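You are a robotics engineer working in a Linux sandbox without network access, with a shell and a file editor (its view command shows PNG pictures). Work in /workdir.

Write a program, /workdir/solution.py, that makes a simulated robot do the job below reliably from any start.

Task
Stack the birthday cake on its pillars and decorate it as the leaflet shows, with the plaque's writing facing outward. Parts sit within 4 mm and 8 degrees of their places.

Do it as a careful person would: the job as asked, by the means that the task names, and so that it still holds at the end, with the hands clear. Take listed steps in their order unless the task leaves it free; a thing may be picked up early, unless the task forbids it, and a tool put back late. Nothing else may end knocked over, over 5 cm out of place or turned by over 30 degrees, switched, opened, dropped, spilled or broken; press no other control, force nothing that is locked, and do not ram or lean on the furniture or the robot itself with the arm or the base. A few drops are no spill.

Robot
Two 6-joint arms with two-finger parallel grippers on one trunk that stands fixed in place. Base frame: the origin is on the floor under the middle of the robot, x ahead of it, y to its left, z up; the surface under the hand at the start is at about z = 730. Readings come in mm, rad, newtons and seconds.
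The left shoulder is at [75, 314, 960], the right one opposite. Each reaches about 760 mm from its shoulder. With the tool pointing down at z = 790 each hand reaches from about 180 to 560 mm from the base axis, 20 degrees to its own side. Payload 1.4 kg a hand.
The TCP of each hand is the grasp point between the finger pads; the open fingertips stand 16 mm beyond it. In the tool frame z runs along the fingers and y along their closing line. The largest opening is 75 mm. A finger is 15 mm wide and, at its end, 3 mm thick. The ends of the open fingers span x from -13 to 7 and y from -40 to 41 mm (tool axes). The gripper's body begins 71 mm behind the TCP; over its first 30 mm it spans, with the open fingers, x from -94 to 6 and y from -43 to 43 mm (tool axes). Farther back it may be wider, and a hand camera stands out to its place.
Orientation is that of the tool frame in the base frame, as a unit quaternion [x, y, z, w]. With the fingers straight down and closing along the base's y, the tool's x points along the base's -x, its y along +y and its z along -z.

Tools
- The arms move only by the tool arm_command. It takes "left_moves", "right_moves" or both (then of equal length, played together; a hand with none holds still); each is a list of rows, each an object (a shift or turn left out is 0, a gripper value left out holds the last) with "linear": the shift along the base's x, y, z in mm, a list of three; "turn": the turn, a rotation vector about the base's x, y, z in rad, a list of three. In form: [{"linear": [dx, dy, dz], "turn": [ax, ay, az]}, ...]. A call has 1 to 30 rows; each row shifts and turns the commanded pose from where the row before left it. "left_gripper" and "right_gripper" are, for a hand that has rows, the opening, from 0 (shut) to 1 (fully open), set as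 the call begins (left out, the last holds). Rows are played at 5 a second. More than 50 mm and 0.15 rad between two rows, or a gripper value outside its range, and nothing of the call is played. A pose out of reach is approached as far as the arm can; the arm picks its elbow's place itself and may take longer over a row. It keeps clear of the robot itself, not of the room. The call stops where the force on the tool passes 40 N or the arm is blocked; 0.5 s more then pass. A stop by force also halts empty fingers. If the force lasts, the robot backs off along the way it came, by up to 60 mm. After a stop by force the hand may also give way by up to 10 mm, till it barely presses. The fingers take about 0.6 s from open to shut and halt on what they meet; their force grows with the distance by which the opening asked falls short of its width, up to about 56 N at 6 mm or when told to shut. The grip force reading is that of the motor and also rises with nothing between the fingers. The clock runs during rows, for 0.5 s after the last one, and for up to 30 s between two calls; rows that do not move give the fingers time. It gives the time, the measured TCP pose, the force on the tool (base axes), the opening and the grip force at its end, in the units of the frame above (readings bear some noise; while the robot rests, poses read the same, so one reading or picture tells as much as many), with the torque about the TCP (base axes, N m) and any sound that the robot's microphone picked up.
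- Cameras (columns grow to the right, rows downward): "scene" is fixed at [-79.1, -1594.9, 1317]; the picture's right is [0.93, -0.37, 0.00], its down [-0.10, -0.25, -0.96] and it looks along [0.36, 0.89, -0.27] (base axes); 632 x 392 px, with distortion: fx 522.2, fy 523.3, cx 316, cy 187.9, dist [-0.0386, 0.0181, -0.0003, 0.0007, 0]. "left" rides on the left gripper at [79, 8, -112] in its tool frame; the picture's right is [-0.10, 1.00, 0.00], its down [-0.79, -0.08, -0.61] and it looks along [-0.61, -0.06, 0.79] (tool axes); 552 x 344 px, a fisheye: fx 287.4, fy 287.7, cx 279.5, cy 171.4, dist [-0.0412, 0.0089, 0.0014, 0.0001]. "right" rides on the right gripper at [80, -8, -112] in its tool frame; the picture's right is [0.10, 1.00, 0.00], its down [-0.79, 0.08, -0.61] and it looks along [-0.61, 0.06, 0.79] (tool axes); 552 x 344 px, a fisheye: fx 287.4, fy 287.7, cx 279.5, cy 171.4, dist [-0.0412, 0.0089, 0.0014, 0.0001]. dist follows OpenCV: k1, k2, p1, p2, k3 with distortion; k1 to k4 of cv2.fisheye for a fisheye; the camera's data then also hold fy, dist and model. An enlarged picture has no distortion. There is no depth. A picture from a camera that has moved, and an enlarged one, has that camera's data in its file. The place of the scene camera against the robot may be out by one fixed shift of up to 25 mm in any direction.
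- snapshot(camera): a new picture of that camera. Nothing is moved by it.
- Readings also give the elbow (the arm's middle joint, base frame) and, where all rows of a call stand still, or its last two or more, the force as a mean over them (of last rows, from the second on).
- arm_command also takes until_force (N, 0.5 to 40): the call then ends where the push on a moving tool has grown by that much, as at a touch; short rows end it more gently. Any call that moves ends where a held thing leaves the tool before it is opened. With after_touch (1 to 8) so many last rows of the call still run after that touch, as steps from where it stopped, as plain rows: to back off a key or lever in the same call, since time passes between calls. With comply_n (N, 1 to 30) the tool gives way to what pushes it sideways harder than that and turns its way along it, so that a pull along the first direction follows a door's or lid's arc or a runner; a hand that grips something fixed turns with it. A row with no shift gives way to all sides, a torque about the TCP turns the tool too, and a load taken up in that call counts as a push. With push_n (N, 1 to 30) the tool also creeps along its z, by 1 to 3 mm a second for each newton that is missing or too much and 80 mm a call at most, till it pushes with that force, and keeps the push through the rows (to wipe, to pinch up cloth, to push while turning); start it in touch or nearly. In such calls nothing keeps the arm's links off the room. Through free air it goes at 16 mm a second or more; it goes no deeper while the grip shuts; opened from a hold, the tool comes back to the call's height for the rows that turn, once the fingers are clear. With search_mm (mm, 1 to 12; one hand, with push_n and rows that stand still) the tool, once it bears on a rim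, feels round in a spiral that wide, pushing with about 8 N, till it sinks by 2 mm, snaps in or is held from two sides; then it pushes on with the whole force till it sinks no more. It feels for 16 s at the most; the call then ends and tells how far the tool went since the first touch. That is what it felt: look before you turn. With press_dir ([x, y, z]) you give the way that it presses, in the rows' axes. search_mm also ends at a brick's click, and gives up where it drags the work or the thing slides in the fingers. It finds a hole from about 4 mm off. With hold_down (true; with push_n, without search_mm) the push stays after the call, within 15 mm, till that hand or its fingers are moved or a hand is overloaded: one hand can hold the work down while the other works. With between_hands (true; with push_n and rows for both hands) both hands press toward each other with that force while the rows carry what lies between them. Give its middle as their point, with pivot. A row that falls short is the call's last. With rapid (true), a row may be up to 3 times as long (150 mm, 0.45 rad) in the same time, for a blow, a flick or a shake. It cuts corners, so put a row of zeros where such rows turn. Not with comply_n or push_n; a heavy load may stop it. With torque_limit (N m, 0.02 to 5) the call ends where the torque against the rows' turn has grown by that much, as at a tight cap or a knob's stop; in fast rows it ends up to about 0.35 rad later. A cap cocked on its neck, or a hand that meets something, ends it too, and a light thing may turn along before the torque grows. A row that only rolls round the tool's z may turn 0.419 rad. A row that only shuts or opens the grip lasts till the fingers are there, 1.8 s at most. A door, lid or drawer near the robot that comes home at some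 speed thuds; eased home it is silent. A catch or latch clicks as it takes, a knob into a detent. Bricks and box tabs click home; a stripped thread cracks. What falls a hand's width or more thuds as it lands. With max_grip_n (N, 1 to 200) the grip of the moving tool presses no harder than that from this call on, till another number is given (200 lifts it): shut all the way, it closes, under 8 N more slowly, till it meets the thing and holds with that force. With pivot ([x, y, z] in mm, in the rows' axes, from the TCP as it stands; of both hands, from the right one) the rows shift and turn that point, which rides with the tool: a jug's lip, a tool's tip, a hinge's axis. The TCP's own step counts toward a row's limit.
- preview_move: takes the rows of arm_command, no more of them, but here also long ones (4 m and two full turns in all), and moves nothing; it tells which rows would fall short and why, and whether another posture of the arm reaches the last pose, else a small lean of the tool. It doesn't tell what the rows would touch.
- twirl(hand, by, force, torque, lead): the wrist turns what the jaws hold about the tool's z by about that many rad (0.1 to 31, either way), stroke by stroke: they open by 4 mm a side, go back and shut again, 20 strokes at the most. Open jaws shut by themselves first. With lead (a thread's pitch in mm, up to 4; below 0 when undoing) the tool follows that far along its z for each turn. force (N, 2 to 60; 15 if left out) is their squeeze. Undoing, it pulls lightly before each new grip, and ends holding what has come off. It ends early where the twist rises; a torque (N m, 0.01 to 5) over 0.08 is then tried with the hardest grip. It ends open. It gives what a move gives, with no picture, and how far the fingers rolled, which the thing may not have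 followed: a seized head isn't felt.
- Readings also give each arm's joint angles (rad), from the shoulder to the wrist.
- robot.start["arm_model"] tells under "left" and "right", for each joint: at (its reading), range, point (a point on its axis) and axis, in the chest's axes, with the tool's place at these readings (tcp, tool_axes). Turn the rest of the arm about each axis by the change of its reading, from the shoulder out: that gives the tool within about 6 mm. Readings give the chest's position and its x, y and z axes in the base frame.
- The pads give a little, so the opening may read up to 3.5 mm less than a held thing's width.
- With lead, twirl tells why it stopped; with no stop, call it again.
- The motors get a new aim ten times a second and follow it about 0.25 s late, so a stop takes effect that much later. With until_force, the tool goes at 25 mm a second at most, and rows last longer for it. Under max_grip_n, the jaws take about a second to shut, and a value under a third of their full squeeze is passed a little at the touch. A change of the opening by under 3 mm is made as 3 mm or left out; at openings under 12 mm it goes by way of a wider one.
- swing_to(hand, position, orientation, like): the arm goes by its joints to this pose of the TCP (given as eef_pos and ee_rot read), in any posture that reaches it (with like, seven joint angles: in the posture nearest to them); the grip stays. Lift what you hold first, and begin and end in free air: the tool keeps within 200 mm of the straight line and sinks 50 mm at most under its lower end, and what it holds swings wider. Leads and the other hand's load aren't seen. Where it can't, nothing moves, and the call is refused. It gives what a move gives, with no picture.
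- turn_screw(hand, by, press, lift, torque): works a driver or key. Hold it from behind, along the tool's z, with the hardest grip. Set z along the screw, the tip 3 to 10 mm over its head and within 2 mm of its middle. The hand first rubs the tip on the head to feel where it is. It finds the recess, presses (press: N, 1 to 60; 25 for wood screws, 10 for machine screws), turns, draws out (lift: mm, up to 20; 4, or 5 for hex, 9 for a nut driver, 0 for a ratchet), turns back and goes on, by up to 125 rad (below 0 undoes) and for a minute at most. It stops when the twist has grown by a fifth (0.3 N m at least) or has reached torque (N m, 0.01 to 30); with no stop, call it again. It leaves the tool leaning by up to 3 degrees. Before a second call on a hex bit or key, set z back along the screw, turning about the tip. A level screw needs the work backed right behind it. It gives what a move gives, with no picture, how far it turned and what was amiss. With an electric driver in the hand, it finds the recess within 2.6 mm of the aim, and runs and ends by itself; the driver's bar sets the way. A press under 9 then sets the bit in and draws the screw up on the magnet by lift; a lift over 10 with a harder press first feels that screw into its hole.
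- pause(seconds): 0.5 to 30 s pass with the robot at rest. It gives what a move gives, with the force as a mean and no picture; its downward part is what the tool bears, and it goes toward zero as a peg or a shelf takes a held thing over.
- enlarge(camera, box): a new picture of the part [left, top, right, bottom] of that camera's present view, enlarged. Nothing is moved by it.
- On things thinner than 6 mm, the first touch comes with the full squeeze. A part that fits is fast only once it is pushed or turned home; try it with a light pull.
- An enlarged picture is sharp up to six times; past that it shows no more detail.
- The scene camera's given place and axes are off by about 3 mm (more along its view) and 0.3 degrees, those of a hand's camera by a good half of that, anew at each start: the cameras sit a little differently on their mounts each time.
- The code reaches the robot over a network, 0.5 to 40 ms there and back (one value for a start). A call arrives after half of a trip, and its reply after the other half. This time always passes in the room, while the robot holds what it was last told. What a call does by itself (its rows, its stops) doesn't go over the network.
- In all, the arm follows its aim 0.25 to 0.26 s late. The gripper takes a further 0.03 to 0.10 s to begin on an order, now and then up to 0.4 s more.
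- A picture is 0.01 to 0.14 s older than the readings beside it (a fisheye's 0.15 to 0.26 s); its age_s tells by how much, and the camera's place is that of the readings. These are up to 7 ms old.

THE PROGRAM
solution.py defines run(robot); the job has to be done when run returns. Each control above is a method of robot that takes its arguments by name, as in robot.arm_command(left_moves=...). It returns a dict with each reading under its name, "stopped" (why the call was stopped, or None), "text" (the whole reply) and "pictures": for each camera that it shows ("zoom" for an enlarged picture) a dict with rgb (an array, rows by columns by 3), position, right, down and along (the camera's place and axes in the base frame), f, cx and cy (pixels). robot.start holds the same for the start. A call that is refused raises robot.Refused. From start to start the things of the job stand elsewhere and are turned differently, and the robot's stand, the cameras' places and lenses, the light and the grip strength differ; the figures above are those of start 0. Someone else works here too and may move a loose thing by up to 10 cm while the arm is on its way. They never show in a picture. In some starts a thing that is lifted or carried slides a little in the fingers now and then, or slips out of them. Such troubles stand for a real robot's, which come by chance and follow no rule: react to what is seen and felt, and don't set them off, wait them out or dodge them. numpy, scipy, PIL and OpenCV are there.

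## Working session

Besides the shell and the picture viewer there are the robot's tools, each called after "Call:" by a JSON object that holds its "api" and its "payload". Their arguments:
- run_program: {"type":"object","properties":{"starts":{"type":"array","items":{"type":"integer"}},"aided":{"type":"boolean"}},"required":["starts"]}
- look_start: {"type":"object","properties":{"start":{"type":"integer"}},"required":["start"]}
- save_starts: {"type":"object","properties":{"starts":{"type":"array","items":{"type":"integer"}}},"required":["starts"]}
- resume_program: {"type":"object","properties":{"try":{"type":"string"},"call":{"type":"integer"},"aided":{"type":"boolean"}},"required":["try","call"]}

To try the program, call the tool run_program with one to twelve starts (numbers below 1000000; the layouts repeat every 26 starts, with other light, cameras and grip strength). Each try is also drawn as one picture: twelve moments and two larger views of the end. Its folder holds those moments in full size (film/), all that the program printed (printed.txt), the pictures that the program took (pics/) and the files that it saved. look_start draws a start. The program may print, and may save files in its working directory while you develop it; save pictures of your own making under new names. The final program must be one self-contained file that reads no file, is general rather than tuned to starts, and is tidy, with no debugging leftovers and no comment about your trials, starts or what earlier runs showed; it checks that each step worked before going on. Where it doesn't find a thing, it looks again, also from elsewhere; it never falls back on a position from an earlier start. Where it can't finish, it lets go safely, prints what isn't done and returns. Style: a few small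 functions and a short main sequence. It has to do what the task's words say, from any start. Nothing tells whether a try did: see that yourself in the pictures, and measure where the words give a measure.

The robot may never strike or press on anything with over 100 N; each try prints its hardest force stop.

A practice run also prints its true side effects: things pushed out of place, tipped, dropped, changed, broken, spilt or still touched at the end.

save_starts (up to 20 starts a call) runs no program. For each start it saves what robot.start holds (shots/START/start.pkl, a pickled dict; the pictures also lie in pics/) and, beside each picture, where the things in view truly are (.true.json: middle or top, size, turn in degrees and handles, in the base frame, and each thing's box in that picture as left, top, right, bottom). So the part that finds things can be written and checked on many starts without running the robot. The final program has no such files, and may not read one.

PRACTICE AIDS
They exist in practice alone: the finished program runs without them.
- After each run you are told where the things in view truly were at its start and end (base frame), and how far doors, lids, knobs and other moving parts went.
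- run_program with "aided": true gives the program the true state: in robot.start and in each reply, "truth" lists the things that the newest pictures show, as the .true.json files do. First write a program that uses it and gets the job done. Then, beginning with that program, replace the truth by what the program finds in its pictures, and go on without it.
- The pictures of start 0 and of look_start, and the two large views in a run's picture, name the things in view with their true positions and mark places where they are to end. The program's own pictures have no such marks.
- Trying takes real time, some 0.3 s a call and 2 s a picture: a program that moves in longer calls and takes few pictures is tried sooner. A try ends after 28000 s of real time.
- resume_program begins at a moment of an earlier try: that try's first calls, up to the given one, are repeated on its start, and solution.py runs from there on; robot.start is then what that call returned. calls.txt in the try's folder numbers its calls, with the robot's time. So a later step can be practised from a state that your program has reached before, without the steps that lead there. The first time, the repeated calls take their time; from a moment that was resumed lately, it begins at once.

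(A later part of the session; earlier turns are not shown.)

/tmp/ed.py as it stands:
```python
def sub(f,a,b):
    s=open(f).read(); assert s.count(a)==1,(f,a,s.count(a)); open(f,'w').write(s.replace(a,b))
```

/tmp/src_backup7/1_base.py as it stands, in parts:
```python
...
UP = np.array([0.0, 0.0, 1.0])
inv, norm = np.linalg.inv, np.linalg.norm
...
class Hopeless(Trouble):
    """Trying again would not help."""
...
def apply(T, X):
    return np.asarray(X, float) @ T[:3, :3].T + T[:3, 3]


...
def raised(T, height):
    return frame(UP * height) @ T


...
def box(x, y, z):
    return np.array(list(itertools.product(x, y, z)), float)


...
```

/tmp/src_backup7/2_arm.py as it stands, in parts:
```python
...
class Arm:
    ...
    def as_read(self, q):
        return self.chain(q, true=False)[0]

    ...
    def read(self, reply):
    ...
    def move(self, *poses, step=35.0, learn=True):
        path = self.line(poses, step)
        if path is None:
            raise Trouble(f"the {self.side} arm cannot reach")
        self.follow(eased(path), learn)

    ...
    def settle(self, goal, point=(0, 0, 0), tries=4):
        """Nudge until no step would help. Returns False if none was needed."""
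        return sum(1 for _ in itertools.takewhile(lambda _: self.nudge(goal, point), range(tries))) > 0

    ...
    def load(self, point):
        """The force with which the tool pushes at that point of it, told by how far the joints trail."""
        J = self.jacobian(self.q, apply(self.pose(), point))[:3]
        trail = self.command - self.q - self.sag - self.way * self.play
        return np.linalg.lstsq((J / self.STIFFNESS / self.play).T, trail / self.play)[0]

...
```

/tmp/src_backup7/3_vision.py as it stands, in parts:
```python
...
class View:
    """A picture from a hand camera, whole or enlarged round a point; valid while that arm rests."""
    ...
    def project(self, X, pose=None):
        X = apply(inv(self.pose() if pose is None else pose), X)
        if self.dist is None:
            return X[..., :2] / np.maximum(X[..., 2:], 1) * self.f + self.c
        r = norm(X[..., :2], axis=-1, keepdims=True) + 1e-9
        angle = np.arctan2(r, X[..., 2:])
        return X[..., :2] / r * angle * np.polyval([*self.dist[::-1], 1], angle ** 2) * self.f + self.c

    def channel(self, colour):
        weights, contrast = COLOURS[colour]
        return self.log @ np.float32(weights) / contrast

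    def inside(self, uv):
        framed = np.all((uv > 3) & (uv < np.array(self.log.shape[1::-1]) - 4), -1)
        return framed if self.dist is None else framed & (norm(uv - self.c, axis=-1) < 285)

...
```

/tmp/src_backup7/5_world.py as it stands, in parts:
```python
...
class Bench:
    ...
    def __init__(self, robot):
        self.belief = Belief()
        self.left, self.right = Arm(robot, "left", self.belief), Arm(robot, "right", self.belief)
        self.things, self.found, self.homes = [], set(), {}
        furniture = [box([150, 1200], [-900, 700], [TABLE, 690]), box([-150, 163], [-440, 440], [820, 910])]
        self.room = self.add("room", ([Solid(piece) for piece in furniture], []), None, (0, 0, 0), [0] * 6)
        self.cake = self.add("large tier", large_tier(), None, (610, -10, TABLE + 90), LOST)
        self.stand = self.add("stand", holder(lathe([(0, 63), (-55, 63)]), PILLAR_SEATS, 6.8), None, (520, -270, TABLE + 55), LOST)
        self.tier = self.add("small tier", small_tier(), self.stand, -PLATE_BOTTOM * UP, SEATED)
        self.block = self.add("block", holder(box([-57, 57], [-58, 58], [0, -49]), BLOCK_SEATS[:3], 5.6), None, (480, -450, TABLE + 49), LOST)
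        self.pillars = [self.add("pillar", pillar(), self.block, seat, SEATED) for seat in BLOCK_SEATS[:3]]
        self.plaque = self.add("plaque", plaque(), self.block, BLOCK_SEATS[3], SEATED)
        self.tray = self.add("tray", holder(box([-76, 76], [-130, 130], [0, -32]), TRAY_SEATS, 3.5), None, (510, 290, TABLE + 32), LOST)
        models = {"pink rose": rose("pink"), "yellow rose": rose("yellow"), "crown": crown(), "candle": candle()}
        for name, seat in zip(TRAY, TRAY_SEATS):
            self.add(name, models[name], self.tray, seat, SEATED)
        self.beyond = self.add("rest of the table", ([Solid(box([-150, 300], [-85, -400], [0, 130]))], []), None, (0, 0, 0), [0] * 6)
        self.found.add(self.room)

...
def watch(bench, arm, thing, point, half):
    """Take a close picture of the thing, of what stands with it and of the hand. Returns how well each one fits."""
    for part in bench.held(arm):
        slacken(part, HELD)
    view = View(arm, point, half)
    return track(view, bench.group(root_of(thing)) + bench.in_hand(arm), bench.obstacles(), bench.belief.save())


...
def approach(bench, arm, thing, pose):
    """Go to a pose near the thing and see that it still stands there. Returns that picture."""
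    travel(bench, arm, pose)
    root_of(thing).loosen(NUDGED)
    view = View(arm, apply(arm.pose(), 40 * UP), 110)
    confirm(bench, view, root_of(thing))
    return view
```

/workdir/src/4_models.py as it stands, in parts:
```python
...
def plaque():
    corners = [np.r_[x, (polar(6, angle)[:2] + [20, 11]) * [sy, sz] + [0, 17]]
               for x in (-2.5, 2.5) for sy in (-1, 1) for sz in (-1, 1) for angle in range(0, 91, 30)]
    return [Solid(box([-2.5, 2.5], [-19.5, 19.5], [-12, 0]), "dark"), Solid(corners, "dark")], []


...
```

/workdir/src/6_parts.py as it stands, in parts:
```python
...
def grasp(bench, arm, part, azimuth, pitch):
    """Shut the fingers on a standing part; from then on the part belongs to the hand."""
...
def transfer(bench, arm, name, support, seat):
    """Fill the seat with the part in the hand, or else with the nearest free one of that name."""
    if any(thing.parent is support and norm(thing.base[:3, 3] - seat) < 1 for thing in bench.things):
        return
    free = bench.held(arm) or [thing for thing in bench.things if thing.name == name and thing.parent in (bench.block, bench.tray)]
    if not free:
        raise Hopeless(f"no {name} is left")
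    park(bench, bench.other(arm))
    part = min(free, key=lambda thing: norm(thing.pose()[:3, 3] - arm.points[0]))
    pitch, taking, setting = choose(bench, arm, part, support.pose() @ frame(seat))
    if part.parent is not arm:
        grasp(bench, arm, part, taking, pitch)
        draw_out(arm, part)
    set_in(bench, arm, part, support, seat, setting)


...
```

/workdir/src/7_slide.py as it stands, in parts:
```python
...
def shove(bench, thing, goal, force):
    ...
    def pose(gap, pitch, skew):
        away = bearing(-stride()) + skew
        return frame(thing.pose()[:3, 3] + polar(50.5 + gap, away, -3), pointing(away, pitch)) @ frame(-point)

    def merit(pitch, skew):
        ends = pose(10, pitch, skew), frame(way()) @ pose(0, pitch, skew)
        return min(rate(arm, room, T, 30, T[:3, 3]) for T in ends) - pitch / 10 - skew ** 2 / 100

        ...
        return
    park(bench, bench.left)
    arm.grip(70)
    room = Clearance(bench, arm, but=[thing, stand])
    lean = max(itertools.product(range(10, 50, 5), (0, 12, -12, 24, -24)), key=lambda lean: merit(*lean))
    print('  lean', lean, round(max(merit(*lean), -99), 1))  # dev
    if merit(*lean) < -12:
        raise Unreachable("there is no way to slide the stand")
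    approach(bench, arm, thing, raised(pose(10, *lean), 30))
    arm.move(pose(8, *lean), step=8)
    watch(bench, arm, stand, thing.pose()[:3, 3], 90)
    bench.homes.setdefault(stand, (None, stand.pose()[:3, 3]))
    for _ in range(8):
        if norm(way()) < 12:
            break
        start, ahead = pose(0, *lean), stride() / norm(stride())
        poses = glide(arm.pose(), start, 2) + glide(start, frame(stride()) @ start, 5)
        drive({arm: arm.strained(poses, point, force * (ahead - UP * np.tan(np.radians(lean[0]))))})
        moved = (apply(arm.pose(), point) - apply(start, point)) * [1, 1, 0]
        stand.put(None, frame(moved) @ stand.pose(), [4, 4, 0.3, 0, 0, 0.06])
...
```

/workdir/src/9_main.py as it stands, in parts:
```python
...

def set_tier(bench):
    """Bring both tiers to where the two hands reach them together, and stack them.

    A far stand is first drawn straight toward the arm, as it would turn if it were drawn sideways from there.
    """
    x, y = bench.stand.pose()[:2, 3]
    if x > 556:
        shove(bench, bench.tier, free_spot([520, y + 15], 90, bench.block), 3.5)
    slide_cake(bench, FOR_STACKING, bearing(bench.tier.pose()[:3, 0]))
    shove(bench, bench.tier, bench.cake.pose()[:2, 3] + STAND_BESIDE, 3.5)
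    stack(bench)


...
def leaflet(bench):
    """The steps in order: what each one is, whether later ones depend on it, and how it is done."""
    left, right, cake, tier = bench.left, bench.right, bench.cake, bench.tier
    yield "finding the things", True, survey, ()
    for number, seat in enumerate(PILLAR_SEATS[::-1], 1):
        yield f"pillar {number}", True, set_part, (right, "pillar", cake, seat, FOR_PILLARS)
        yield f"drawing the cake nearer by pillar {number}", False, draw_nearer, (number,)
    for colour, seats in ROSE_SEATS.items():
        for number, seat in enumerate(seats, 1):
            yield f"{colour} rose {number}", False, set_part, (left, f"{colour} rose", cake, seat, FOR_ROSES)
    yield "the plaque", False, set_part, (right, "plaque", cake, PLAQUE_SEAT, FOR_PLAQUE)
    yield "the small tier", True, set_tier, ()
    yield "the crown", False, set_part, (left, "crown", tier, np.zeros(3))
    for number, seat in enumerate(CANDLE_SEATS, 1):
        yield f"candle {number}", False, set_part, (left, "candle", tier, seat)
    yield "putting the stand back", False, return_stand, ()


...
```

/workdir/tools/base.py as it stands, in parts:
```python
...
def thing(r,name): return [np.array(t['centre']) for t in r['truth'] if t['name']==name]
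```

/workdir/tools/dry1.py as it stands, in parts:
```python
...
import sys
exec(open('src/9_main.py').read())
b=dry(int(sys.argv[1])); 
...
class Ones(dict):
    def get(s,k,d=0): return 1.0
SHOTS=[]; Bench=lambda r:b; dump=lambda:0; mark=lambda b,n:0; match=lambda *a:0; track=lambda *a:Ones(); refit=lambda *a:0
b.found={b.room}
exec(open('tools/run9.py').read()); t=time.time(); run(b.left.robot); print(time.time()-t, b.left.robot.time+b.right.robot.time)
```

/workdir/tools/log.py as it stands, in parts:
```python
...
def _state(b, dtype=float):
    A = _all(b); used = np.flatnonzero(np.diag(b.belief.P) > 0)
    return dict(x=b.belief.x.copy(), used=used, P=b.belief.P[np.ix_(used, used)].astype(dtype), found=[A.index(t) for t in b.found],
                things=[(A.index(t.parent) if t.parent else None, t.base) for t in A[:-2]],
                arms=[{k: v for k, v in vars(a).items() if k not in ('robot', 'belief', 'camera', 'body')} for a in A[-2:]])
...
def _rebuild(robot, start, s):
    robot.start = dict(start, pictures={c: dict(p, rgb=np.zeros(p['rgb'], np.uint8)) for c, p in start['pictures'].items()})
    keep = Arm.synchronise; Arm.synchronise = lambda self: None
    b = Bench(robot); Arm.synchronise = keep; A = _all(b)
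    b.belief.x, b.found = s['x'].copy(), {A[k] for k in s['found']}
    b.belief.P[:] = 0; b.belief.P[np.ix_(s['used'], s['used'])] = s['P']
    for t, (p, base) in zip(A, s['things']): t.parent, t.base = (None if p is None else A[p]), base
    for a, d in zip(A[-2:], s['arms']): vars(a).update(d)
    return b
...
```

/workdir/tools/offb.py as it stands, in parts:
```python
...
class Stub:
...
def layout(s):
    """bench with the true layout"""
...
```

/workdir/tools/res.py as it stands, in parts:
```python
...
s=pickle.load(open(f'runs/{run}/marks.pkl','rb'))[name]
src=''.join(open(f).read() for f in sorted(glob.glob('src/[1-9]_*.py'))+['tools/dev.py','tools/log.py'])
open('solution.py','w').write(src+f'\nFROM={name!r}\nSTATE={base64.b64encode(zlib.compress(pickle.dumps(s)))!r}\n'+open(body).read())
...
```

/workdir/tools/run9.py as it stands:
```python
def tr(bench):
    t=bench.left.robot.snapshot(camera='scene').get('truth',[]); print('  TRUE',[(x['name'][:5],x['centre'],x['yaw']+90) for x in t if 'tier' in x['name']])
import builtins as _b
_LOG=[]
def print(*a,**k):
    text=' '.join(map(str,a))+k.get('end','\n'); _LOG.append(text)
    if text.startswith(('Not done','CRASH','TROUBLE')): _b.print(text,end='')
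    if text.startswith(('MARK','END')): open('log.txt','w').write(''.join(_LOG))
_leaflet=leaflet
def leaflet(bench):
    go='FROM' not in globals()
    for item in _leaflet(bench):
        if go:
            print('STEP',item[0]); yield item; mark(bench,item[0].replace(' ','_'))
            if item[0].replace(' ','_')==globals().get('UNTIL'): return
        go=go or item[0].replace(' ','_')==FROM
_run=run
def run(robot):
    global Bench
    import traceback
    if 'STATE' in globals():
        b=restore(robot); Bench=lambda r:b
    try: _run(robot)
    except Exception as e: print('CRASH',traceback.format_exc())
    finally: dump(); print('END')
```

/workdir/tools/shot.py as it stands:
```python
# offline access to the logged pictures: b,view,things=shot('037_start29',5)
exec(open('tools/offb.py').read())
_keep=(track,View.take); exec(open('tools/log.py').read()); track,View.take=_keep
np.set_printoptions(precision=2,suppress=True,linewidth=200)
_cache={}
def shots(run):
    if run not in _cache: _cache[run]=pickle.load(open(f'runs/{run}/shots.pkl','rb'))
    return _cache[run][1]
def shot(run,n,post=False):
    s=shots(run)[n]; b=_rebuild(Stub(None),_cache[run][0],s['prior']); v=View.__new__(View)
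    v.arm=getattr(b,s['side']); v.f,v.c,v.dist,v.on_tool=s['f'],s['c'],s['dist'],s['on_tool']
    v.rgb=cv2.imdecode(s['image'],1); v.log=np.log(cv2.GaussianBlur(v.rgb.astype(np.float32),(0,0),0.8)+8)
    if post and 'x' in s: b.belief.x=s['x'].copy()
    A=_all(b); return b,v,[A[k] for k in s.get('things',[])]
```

View /tmp/m.png

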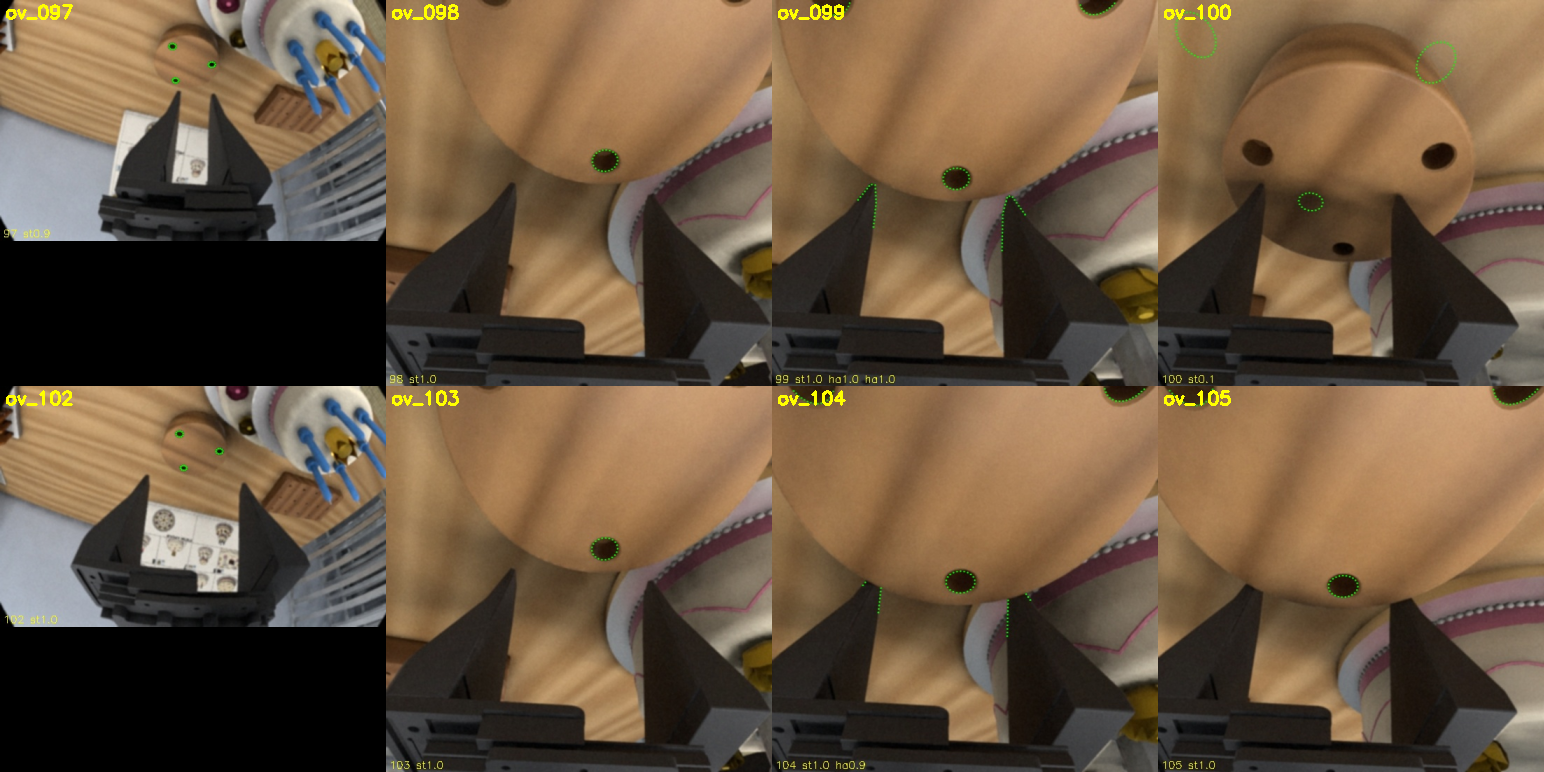

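```bash
cd /workdir; export OMP_NUM_THREADS=1; cat > /tmp/p3.py <<'E'
exec(open('tools/shot.py').read())
for n in (98,99,100,103,104,105,106,107):
    b,v,things=shot('047_start88',n); a=v.arm; p0=a.pose()[:3,3]; s0=b.stand.pose()[:3,3]
    b,v,things=shot('047_start88',n,True); a=v.arm
    print(n,'q',a.q,'cmd-q',a.command-a.q,'tcp',p0,a.pose()[:3,3],'raw',a.as_read(a.q)[:3,3],'cmd',a.as_read(a.command)[:3,3],'stand',s0,b.stand.pose()[:3,3])
E
python3 /tmp/p3.py; tail -45 runs/047_start88/calls.txt | head -30
```

```text
98 q [ 0.53  1.07  0.84  1.19  1.39 -1.44] cmd-q [ 0.01  0.02 -0.01 -0.   -0.02 -0.02] tcp [500.07 -56.15 816.71] [500.18 -57.05 814.86] raw [503.73 -53.71 816.37] cmd [501.98 -47.61 807.65] stand [ 522.17 -118.27  784.54] [ 518.75 -116.95  784.61]
99 q [ 0.54  1.06  0.92  1.13  1.4  -1.44] cmd-q [ 0.    0.04  0.04 -0.05  0.01 -0.02] tcp [495.6  -60.53 800.73] [496.76 -60.22 802.97] raw [499.5  -57.02 802.09] cmd [494.77 -60.54 772.42] stand [ 518.75 -116.95  784.61] [ 518.36 -116.21  784.55]
100 q [ 0.39  1.02  0.98  1.09  1.38 -1.59] cmd-q [-0.    0.02  0.01  0.01  0.01 -0.02] tcp [ 526.89 -120.68  804.59] [ 525.37 -125.5   802.75] raw [ 530.48 -117.91  803.93] cmd [ 524.55 -124.43  792.47] stand [ 548.63 -171.44  784.55] [ 551.99 -159.62  784.59]
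103 q [ 0.53  1.07  0.85  1.18  1.39 -1.44] cmd-q [ 0.01  0.02 -0.01 -0.   -0.01 -0.01] tcp [499.15 -57.13 812.71] [499.22 -57.94 810.85] raw [502.73 -54.62 812.28] cmd [500.69 -49.   804.  ] stand [ 522.35 -119.3   784.49] [ 519.62 -118.27  784.57]
104 q [ 0.53  1.08  0.94  1.1   1.4  -1.45] cmd-q [ 0.    0.02  0.02 -0.02  0.01 -0.01] tcp [493.92 -61.5  784.78] [494.98 -60.63 786.25] raw [497.94 -57.9  786.02] cmd [494.27 -62.08 769.79] stand [ 519.62 -118.27  784.57] [ 519.26 -117.92  784.54]
105 q [ 0.41  1.07  0.98  1.09  1.39 -1.58] cmd-q [-0.02 -0.02  0.01  0.02  0.04 -0.02] tcp [ 518.49 -116.27  783.65] [ 517.13 -114.23  782.98] raw [ 522.02 -113.83  783.46] cmd [ 526.85 -131.23  792.21] stand [ 540.19 -167.06  784.54] [ 542.03 -172.12  784.6 ]
106 q [ 0.28  1.1   0.91  1.15  1.39 -1.71] cmd-q [-0.02  0.02 -0.01  0.    0.04 -0.02] tcp [ 542.43 -173.75  785.48] [ 542.56 -171.84  787.09] raw [ 547.31 -173.14  785.88] cmd [ 549.59 -188.82  776.59] stand [ 564.21 -224.5   784.6 ] [ 566.69 -228.89  784.52]
107 q [ 0.16  1.18  0.75  1.25  1.4  -1.82] cmd-q [-0.02  0.03 -0.01  0.    0.04 -0.02] tcp [ 567.3  -230.26  785.5 ] [ 566.82 -228.44  785.99] raw [ 572.05 -230.98  784.71] cmd [ 572.78 -247.25  774.72] stand [ 588.89 -281.09  784.52] [ 591.04 -285.99  784.5 ]
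826 1616.7 s arm_command
827 1618.2 s arm_command
828 1619.8 s arm_command
829 1621.3 s arm_command
830 1623.2 s arm_command
831 1625.3 s arm_command
832 1625.4 s enlarge
833 1629.0 s arm_command
834 1631.2 s arm_command
835 1633.3 s arm_command
836 1634.8 s arm_command
837 1638.2 s arm_command
838 1638.2 s enlarge
839 1640.2 s pause
840 1647.0 s arm_command
841 1648.1 s arm_command
842 1652.6 s arm_command
843 1652.6 s snapshot
844 1654.9 s arm_command
845 1663.5 s arm_command
846 1663.5 s enlarge
847 1666.1 s arm_command
848 1666.1 s enlarge
849 1672.7 s arm_command
850 1672.7 s enlarge
851 1675.2 s arm_command
852 1681.4 s arm_command
853 1681.4 s snapshot
854 1683.9 s arm_command
855 1683.9 s snapshot
```

```bash
cd /workdir; python3 - <<'E'
exec(open('/tmp/ed.py').read())
f='src/7_slide.py'
sub(f,'ends = pose(10, pitch, skew), frame','ends = pose(14, pitch, skew), frame')
sub(f,'''    approach(bench, arm, thing, raised(pose(10, *lean), 30))
    arm.move(pose(8, *lean), step=8)
    watch(bench, arm, stand, thing.pose()[:3, 3], 90)
''','''    approach(bench, arm, thing, raised(pose(14, *lean), 30))
    arm.move(pose(14, *lean), step=8)
    watch(bench, arm, stand, thing.pose()[:3, 3], 90)
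    arm.settle(pose(9, *lean), point, tries=2)
''')
E
python3 - <<'E'
import json
for s in (0,5,13):
  for c in ('scene','right','left'):
    d=json.load(open(f'/workdir/shots/{s}/pics/000_{c}.true.json'))
    print(s,c,[k for k in d],sorted({t['name'] for t in d['things']}))
E
python3 -c "
import cv2,glob
print(cv2.imread('/workdir/runs/046_start85/film/00_0s.png').shape)
import os
for r in sorted(glob.glob('/workdir/runs/04[3-6]*')): print(os.path.basename(r),int(r.split('start')[1])%26,end='; ')"
```

```text
0 scene ['time_s', 'things'] ['blue candle', 'gold crown', 'large cake tier', 'pink sugar rose', 'small cake tier', 'yellow sugar rose']
0 right ['time_s', 'things'] ['blue candle', 'gold crown', 'large cake tier', 'pink sugar rose', 'small cake tier', 'yellow sugar rose']
0 left ['time_s', 'things'] ['blue candle', 'gold crown', 'large cake tier', 'pink sugar rose', 'small cake tier', 'yellow sugar rose']
5 scene ['time_s', 'things'] ['blue candle', 'gold crown', 'large cake tier', 'pink sugar rose', 'small cake tier', 'yellow sugar rose']
5 right ['time_s', 'things'] ['blue candle', 'gold crown', 'large cake tier', 'pink sugar rose', 'small cake tier', 'yellow sugar rose']
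5 left ['time_s', 'things'] ['blue candle', 'gold crown', 'large cake tier', 'pink sugar rose', 'small cake tier', 'yellow sugar rose']
13 scene ['time_s', 'things'] ['blue candle', 'gold crown', 'large cake tier', 'pink sugar rose', 'small cake tier', 'yellow sugar rose']
13 right ['time_s', 'things'] ['blue candle', 'gold crown', 'large cake tier', 'pink sugar rose', 'small cake tier', 'yellow sugar rose']
13 left ['time_s', 'things'] ['blue candle', 'gold crown', 'large cake tier', 'pink sugar rose', 'small cake tier', 'yellow sugar rose']
(400, 640, 3)
043_start55 3; 043_start57 5; 043_start60 8; 043_start63 11; 043_start65 13; 043_start70 18; 043_start72 20; 043_start76 24; 044_start57 5; 044_start70 18; 044_start76 24; 044_start8 8; 045_start78 0; 045_start79 1; 045_start80 2; 045_start81 3; 046_start79 1; 046_start82 4; 046_start84 6; 046_start85 7; 046_start87 9; 046_start88 10; 
```

```bash
cd /workdir; python3 - <<'E'
import cv2,glob,numpy as np
ims=[]
for r in ['045_start78','045_start79','045_start80','043_start55','046_start82','043_start57','046_start84','046_start85','043_start60','046_start87','046_start88','043_start63','043_start65','043_start70','043_start72','043_start76']:
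    im=cv2.imread(sorted(glob.glob(f'runs/{r}/film/*.png'))[0])[60:310,390:640]
    im=np.clip(im*(230/np.percentile(im,99)),0,255).astype(np.uint8)
    im=cv2.resize(im,None,fx=1.5,fy=1.5,interpolation=cv2.INTER_CUBIC); cv2.putText(im,str(int(r.split('start')[1])%26),(5,20),0,0.7,(0,255,255),2); ims.append(im)
cv2.imwrite('/tmp/m.png',np.vstack([np.hstack(ims[k:k+4]) for k in range(0,16,4)]))
E
```

```text
(no output)
```

View /tmp/m.png

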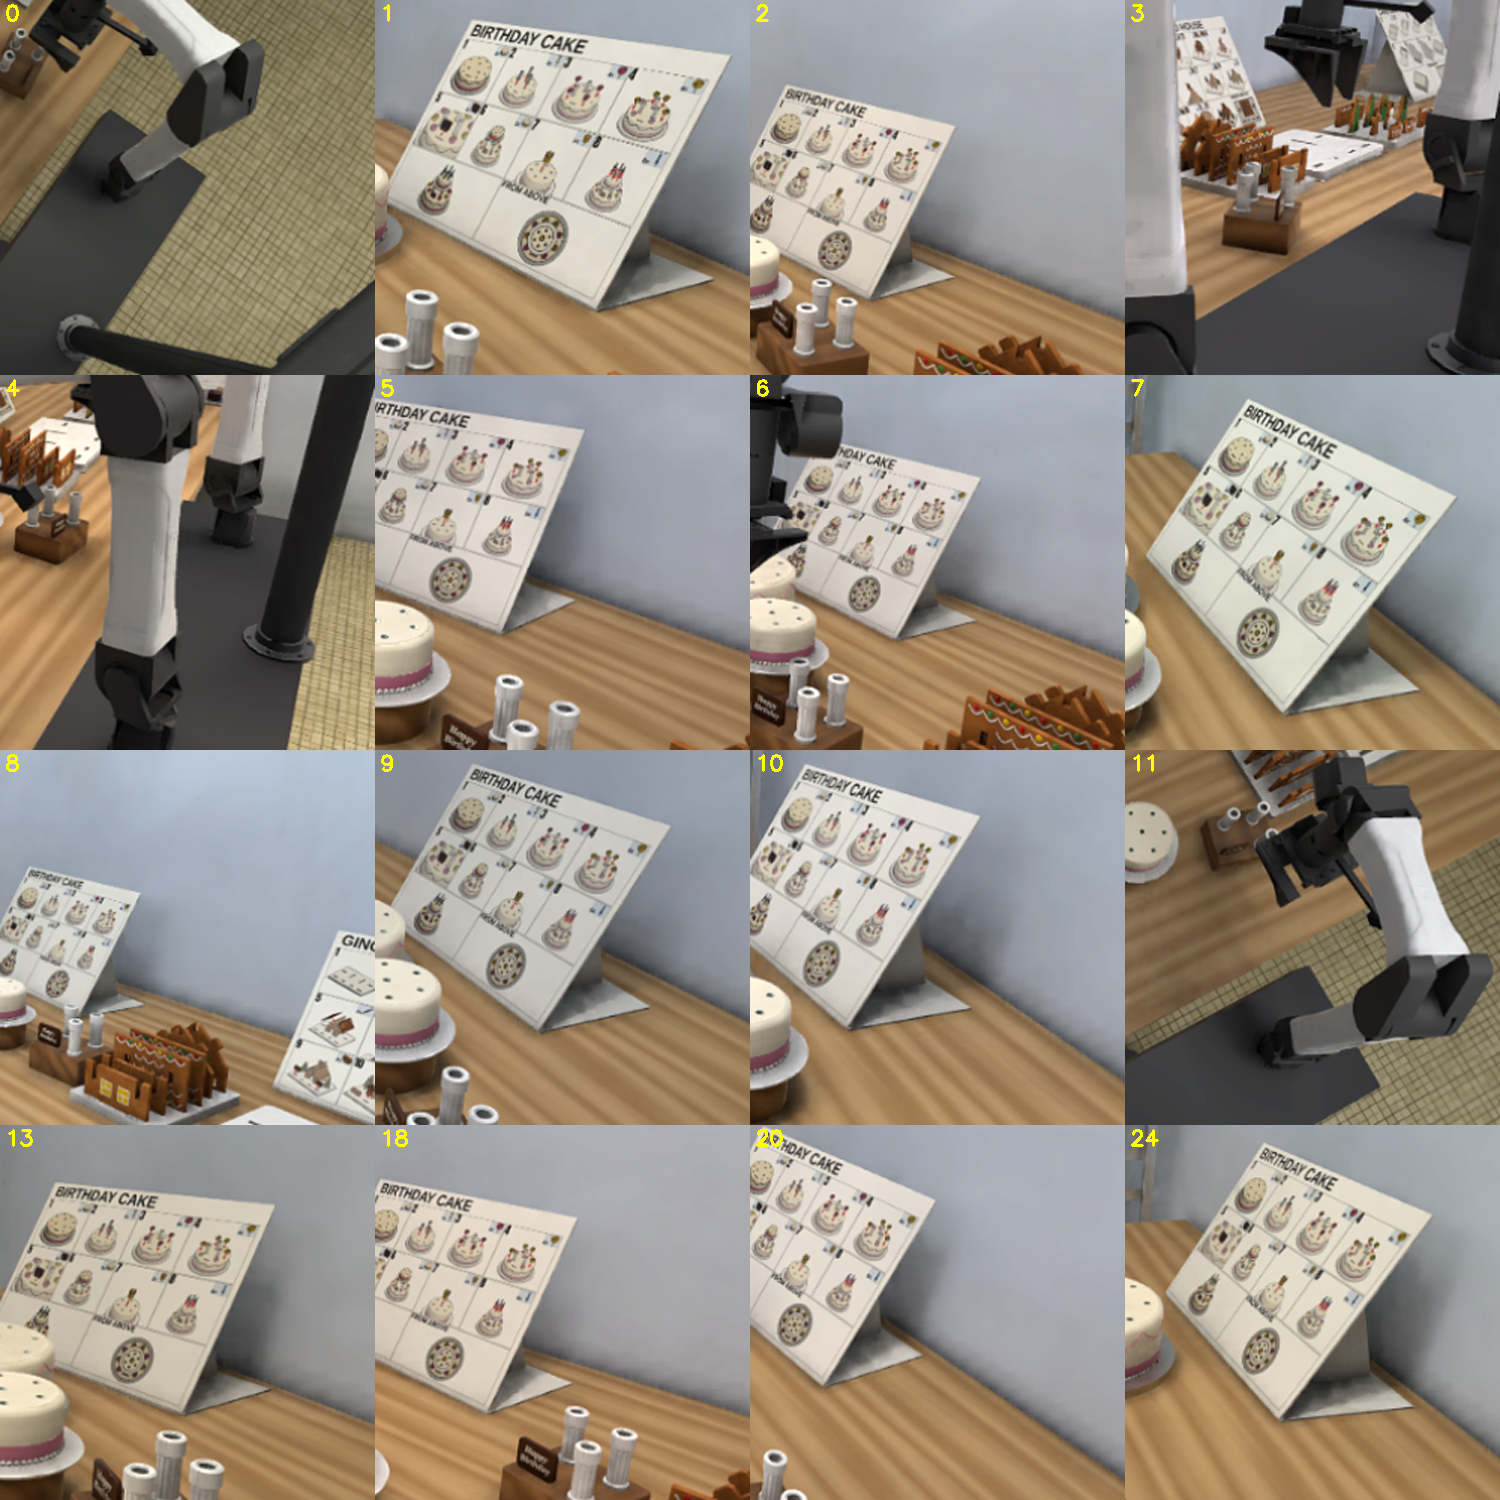

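```bash
cd /workdir; python3 - <<'E'
import cv2,glob,numpy as np
ims=[]
P={'045_start79':(543-375,238),'045_start80':(834-750,251),'043_start57':(450-375,580-375),'046_start84':(865-750,594-375),'046_start85':(1258-1125,633-375),'046_start87':(505-375,966-750),'046_start88':(822-750,965-750),'043_start65':(132,1361-1125),'043_start70':(444-375,1361-1125),'043_start76':(1260-1125,1358-1125)}
for r,(x,y) in P.items():
    im=cv2.imread(sorted(glob.glob(f'runs/{r}/film/*.png'))[0]); x=int(390+x/1.5); y=int(60+y/1.5); im=im[y-23:y+23,x-23:x+23].astype(np.float32)
    im=im/np.percentile(im.reshape(-1,3),90,axis=0)*210; g=im.mean(2,keepdims=True); im=np.clip(g+(im-g)*2,0,255).astype(np.uint8)
    ims.append(cv2.resize(im,None,fx=5,fy=5,interpolation=cv2.INTER_CUBIC))
cv2.imwrite('/tmp/m.png',np.vstack([np.hstack(ims[k:k+5]) for k in (0,5)]))
E
```

```text
(no output)
```

View /tmp/m.png

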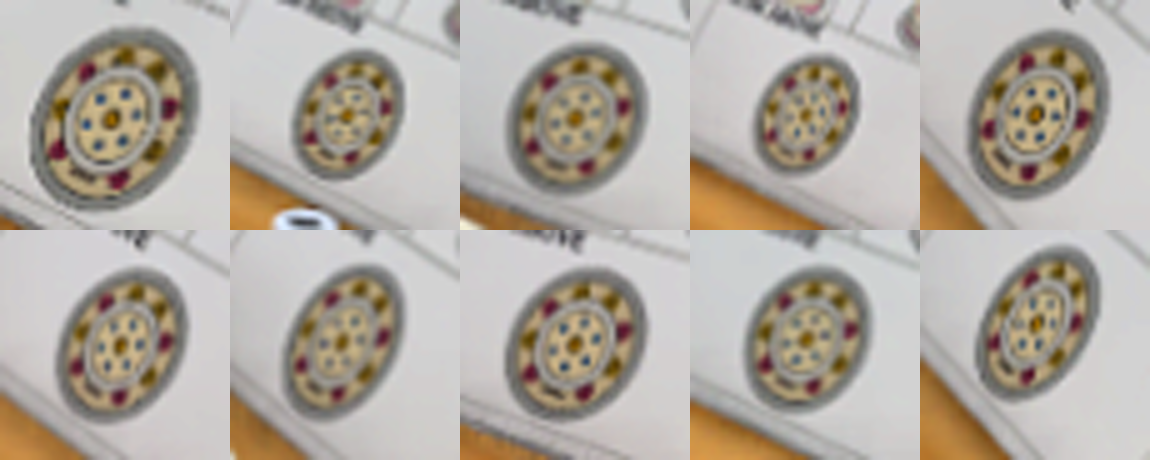

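```bash
cd /workdir; export OMP_NUM_THREADS=1; grep -l "Moved" runs/*/printed.txt runs/*/log.txt 2>/dev/null; cat > /tmp/p4.py <<'E'
exec(open('tools/shot.py').read())
import re
for s in (79,82,84,85,87,88):
    run=f'046_start{s}'; M=pickle.load(open(f'runs/{run}/marks.pkl','rb'))['finding_the_things']; b=_rebuild(Stub(None),M['start'],M); t=layout(s%26)
    log=open(f'runs/{run}/log.txt').read().split('MARK the_plaque')[0]; n=int(re.findall(r'\[(\d+)\]  left',log)[-1])
    d=[(x.pose()-y.pose())[:2,3].round() for x,y in ((b.cake,t.cake),(b.stand,t.stand),(b.tray,t.tray))]
    b,view,_=shot(run,n,True)
    face = view.project(apply(b.plaque.pose(), box([-2.5], range(-18, 19), range(8, 27))))
    sh = ndimage.map_coordinates(view.channel("light"), face.T[::-1], order=1); face2 = view.project(apply(b.plaque.pose(), box([-2.5], range(-18, 19), range(3, 6))))
    print(s,d,n,view.inside(face).mean(),np.percentile(sh,[10,50,90])-np.median(sh),np.ptp(np.percentile(ndimage.map_coordinates(view.channel("light"), face2.T[::-1], order=1),[10,90])))
E
python3 /tmp/p4.py
```

```text
runs/044_start70/printed.txt
runs/045_start78/printed.txt
runs/045_start79/printed.txt
runs/045_start81/printed.txt
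runs/047_start88/printed.txt
runs/045_start78/log.txt
runs/045_start79/log.txt
runs/045_start81/log.txt
runs/047_start88/log.txt
79 [array([-0.,  7.]), array([-0.,  2.]), array([-3., 10.])] 120 1.0 [-1.4   0.    3.66] 0.42011547088623047
82 [array([-3.,  5.]), array([-4.,  3.]), array([-3., -4.])] 123 1.0 [-1.34  0.    3.52] 0.25426483154296875
84 [array([-2.,  4.]), array([-1., -1.]), array([1., 1.])] 132 1.0 [-1.67  0.    2.97] 0.26024818420410156
85 [array([-3.,  9.]), array([-2.,  7.]), array([ -2., -11.])] 129 1.0 [-1.33  0.    3.55] 0.19956684112548828
87 [array([-6.,  8.]), array([-2.,  5.]), array([-2., -1.])] 128 1.0 [-1.21  0.    3.53] 0.3837318420410156
88 [array([-5.,  9.]), array([-4.,  9.]), array([-2., -9.])] 116 1.0 [-1.79  0.    3.01] 0.34016990661621094
```

```bash
cd /workdir; export OMP_NUM_THREADS=1; for s in 78 79 81; do echo == $s; grep -B3 -A3 "Moved" runs/045_start$s/log.txt | cut -c1-170 | head -14; done; cat runs/044_start8/printed.txt | cut -c1-150 | grep -n -i -E "trouble|not done" | head
```

```text
== 78
  choose pillar [10.8 30.  41.2 41.2]
[26][27] fit 0.85[28] fit 0.9  grasp err [-0.3 -0.4  2. ] width 22.6 cam [-3.1  0.9  2. ]
[29][30]  left 0.75 [-0.1 -0.5 -1.7] [ 0.5 -0.8 -0. ]
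TROUBLE Moved('the large tier is not where it was')
[31][31]  choose pillar [11.8 25.  45.5 45.5]
[32][33] fit 0.92[34] fit 0.89  grasp err [-0.4  0.2  0.2] width 22.3 cam [-3.1  0.9  2. ]
[35]   drag [-75.   0.   0.] [-67.5   1.4   0. ] [-7.3 -0.5 -0.5] [398. -29.  10.] [400.3 -29.4] 6
== 79
STEP pink rose 1
  choose pink rose [  8.7  25.    0.4 -49.2]
[54][55] fit 0.98[56] fit 0.89  grasp err [-0.1  0.2 -0.7] width 29.7 cam [ 2.4 -1.7 -0.8]
[57]TROUBLE Moved('the large tier is not where it was')
[58][58]  choose pink rose [  -inf   22.1 -120.2 -120.2]
  choose pillar [11.7 25.  41.8 41.8]
[59]TROUBLE Moved('the large tier is not where it was')
[60][60]  choose pink rose [  4.3  22.1 -49.2 -49.2]
[61]TROUBLE Moved('the large tier is not where it was')
[62][62]  choose pink rose [  -inf   22.3 -120.5 -120.5]
  choose pillar [11.7 25.  42.2 42.2]
[63]TROUBLE Moved('the large tier is not where it was')
[64][64]  choose pink rose [  4.1  22.3 -49.2 -49.2]
[65]TROUBLE Moved('the large tier is not where it was')
== 81
  choose pillar [10.1 40.  27.2 27.2]
[12][13] fit 0.87[14] fit 0.93  grasp err [-0.7 -0.2  1.1] width 22.6 cam [-0.3  0.4 -3.3]
[15][16]  left 0.9 [ 0.  -0.  -0.4] [0.1 0.1 0.1]
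TROUBLE Moved('the large tier is not where it was')
[17][17]  choose pillar [ 8.3 25.  29.7 29.7]
[18][19] fit 0.94[20] fit 0.9  grasp err [-0.3 -0.   0.3] width 22.2 cam [-0.3  0.4 -3.3]
[21]   drag [-80.   5.   0.] [-68.    3.3  -0. ] [-7.3  0.3 -0.4] [511. -41. -20.] [514.1 -38.3] -16
126:   in [-1.3 -0.  -1.8][-1.1  0.8 -6. ] shaken [-1.   0.3 -5.5][117] fits 0.75 0.79 seen [ 0.2 -0.1 -2. ] [ 0.5 -0.7]TROUBLE Trouble('the plaque does n
176:   in [-0.6 -0.1 -3.3][-1.1  0.3 -7.3][166] fits 0.74 0.96 seen [-0.6 -0.8 -2.9] [ 2.3 -0.2]TROUBLE Trouble('the crown does not find its hole')
181:   in [-0.5 -0.4 -4. ][-0.3  1.4 -6.2] shaken [-2.2  1.1 -5.7][170] fits 0.8 0.95 seen [-0.8  1.  -3.6] [-0.4  1.1]TROUBLE Trouble('the crown does not
186:   in [-0.4 -0.4 -3.4][-1.6  1.7 -6.9][174] fits 0.86 0.95 seen [-1.8  1.  -4.1] [-0.4  1.2]TROUBLE Trouble('the crown does not find its hole')
190:   in [ 0.4 -0.7 -1.4][-1.5  1.2 -8.5][177] fits 0.84 0.95 seen [-1.3  0.5 -4.5] [-0.6  1.2]TROUBLE Trouble('the crown does not find its hole')
195:   in [ 0.6 -0.4 -2.7][-0.8  1.7 -8. ][181] fits 0.84 0.95 seen [-1.5  0.9 -4.7] [-0.1  1.1]TROUBLE Trouble('the crown does not find its hole')
199:   in [-0.5  0.2 -2.1][-1.3  3.  -7.9][184] fits 0.86 0.96 seen [-2.4  1.7 -4.6] [-0.5  0.9]TROUBLE Trouble('the crown does not find its hole')
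203:   in [-0.3 -0.6 -4.7][-1.3  0.7 -9.1][187] fits 0.86 0.94 seen [-1.2  0.7 -4.9] [-0.3  0.7]TROUBLE Trouble('the crown does not find its hole')
204:Not done: the crown: the crown does not find its hole
212:TROUBLE Trouble('the crown does not go home')
```

```bash
cd /workdir; export OMP_NUM_THREADS=1; python3 - <<'E'
exec(open('/tmp/ed.py').read())
f='src/9_main.py'
sub(f,'''def set_tier(bench):''','''def check_writing(bench):
    """See that the outer face of the plaque shows light letters on the chocolate."""
    arm, plaque = bench.right, bench.plaque
    if plaque.parent is bench.cake:
        view = View(arm, apply(plaque.pose(), 17 * UP), 60)
        face = view.project(apply(plaque.pose(), box([-2.5], range(-18, 19), range(8, 27))))
        shades = ndimage.map_coordinates(view.channel("light"), face.T[::-1], order=1)
        print('  writing', np.ptp(np.percentile(shades, [10, 90])))  # dev
        if np.ptp(np.percentile(shades, [10, 90])) < 1.5:
            raise Hopeless("no writing shows on its outer face")


def set_tier(bench):''')
sub(f,'''    yield "the small tier", True''','''    yield "the plaque facing outward", False, check_writing, ()
    yield "the small tier", True''')
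sub('src/5_world.py','self.things, self.found, self.homes = [], set(), {}','self.things, self.found, self.homes, self.tries = [], set(), {}, collections.Counter()')
f='src/6_parts.py'
sub(f,'''or else with the nearest free one of that name."""''','''or else with the nearest free one of that name that gives no trouble."""''')
sub(f,'''    part = min(free, key=lambda thing: norm(thing.pose()[:3, 3] - arm.points[0]))
''','''    part = min(free, key=lambda thing: (bench.tries[thing] // 3, norm(thing.pose()[:3, 3] - arm.points[0])))
''')
sub(f,'''    if part.parent is not arm:
        grasp(''','''    if part.parent is not arm:
        bench.tries[part] += 1
        grasp(''')
sub('tools/log.py',"                things=[(A.index(t.parent)","                homes={A.index(t):(A.index(h[0]) if h[0] else None,h[1]) for t,h in b.homes.items()}, things=[(A.index(t.parent)")
sub('tools/log.py',"    for a, d in zip(A[-2:], s['arms'])","    for k,(p,seat) in s.get('homes',{}).items(): b.homes[A[k]]=(None if p is None else A[p]),seat\n    for a, d in zip(A[-2:], s['arms'])")
sub('tools/dry1.py',"b.found={b.room}","b.found={b.room}; check_writing=lambda b:0")
E
for l in 23 16; do (mkdir -p /tmp/d$l; cd /tmp/d$l; ln -sfn /workdir/tools tools; ln -sfn /workdir/src src; ln -sfn /workdir/shots shots; python3 tools/dry1.py $l > out.txt 2>&1 &) ; done; sleep 95; for l in 23 16; do cat /tmp/d$l/out.txt; grep -E "lean|suit" /tmp/d$l/log.txt | cut -c1-170; done; ./build.sh tools/dev.py tools/log.py tools/run9.py
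```

```text
  lean (45, 0) 6.7
  lean (10, 0) 8.6
  suit right [ -9. -10. -10. -11. -12. -10.  -3.   6.  inf  inf  inf]-24
  suit left [  5.  -2.  -7. -10. -13. -14. -13. -13. -12.  -9.  -5.]-15
  suit right [  8.   3.  -3.  -9. -12. -14. -13. -13. -12. -12. -11.]-22
  suit left [-11. -12. -12. -13. -13. -14. -13. -12. -10.  -9.  -7.]-15
  lean (10, -12) -35.4
  lean (15, -12) -6.3
  lean (40, 0) 7.4
  lean (10, 0) 8.9
  suit right [ -9. -10. -11. -12. -12. -11.  -5.   4.  inf  inf  inf]-24
  suit left [ -1.  -6. -10. -13. -13. -14. -13. -13. -12.  -7.  -2.]-15
  suit right [ 15.  10.   4.  -2.  -8. -13. -13. -13. -12. -12. -11.]-20
  suit left [-11. -12. -12. -13. -13. -14. -13. -12. -10.  -9.  -7.]-15
  lean (10, -12) 1.5
```

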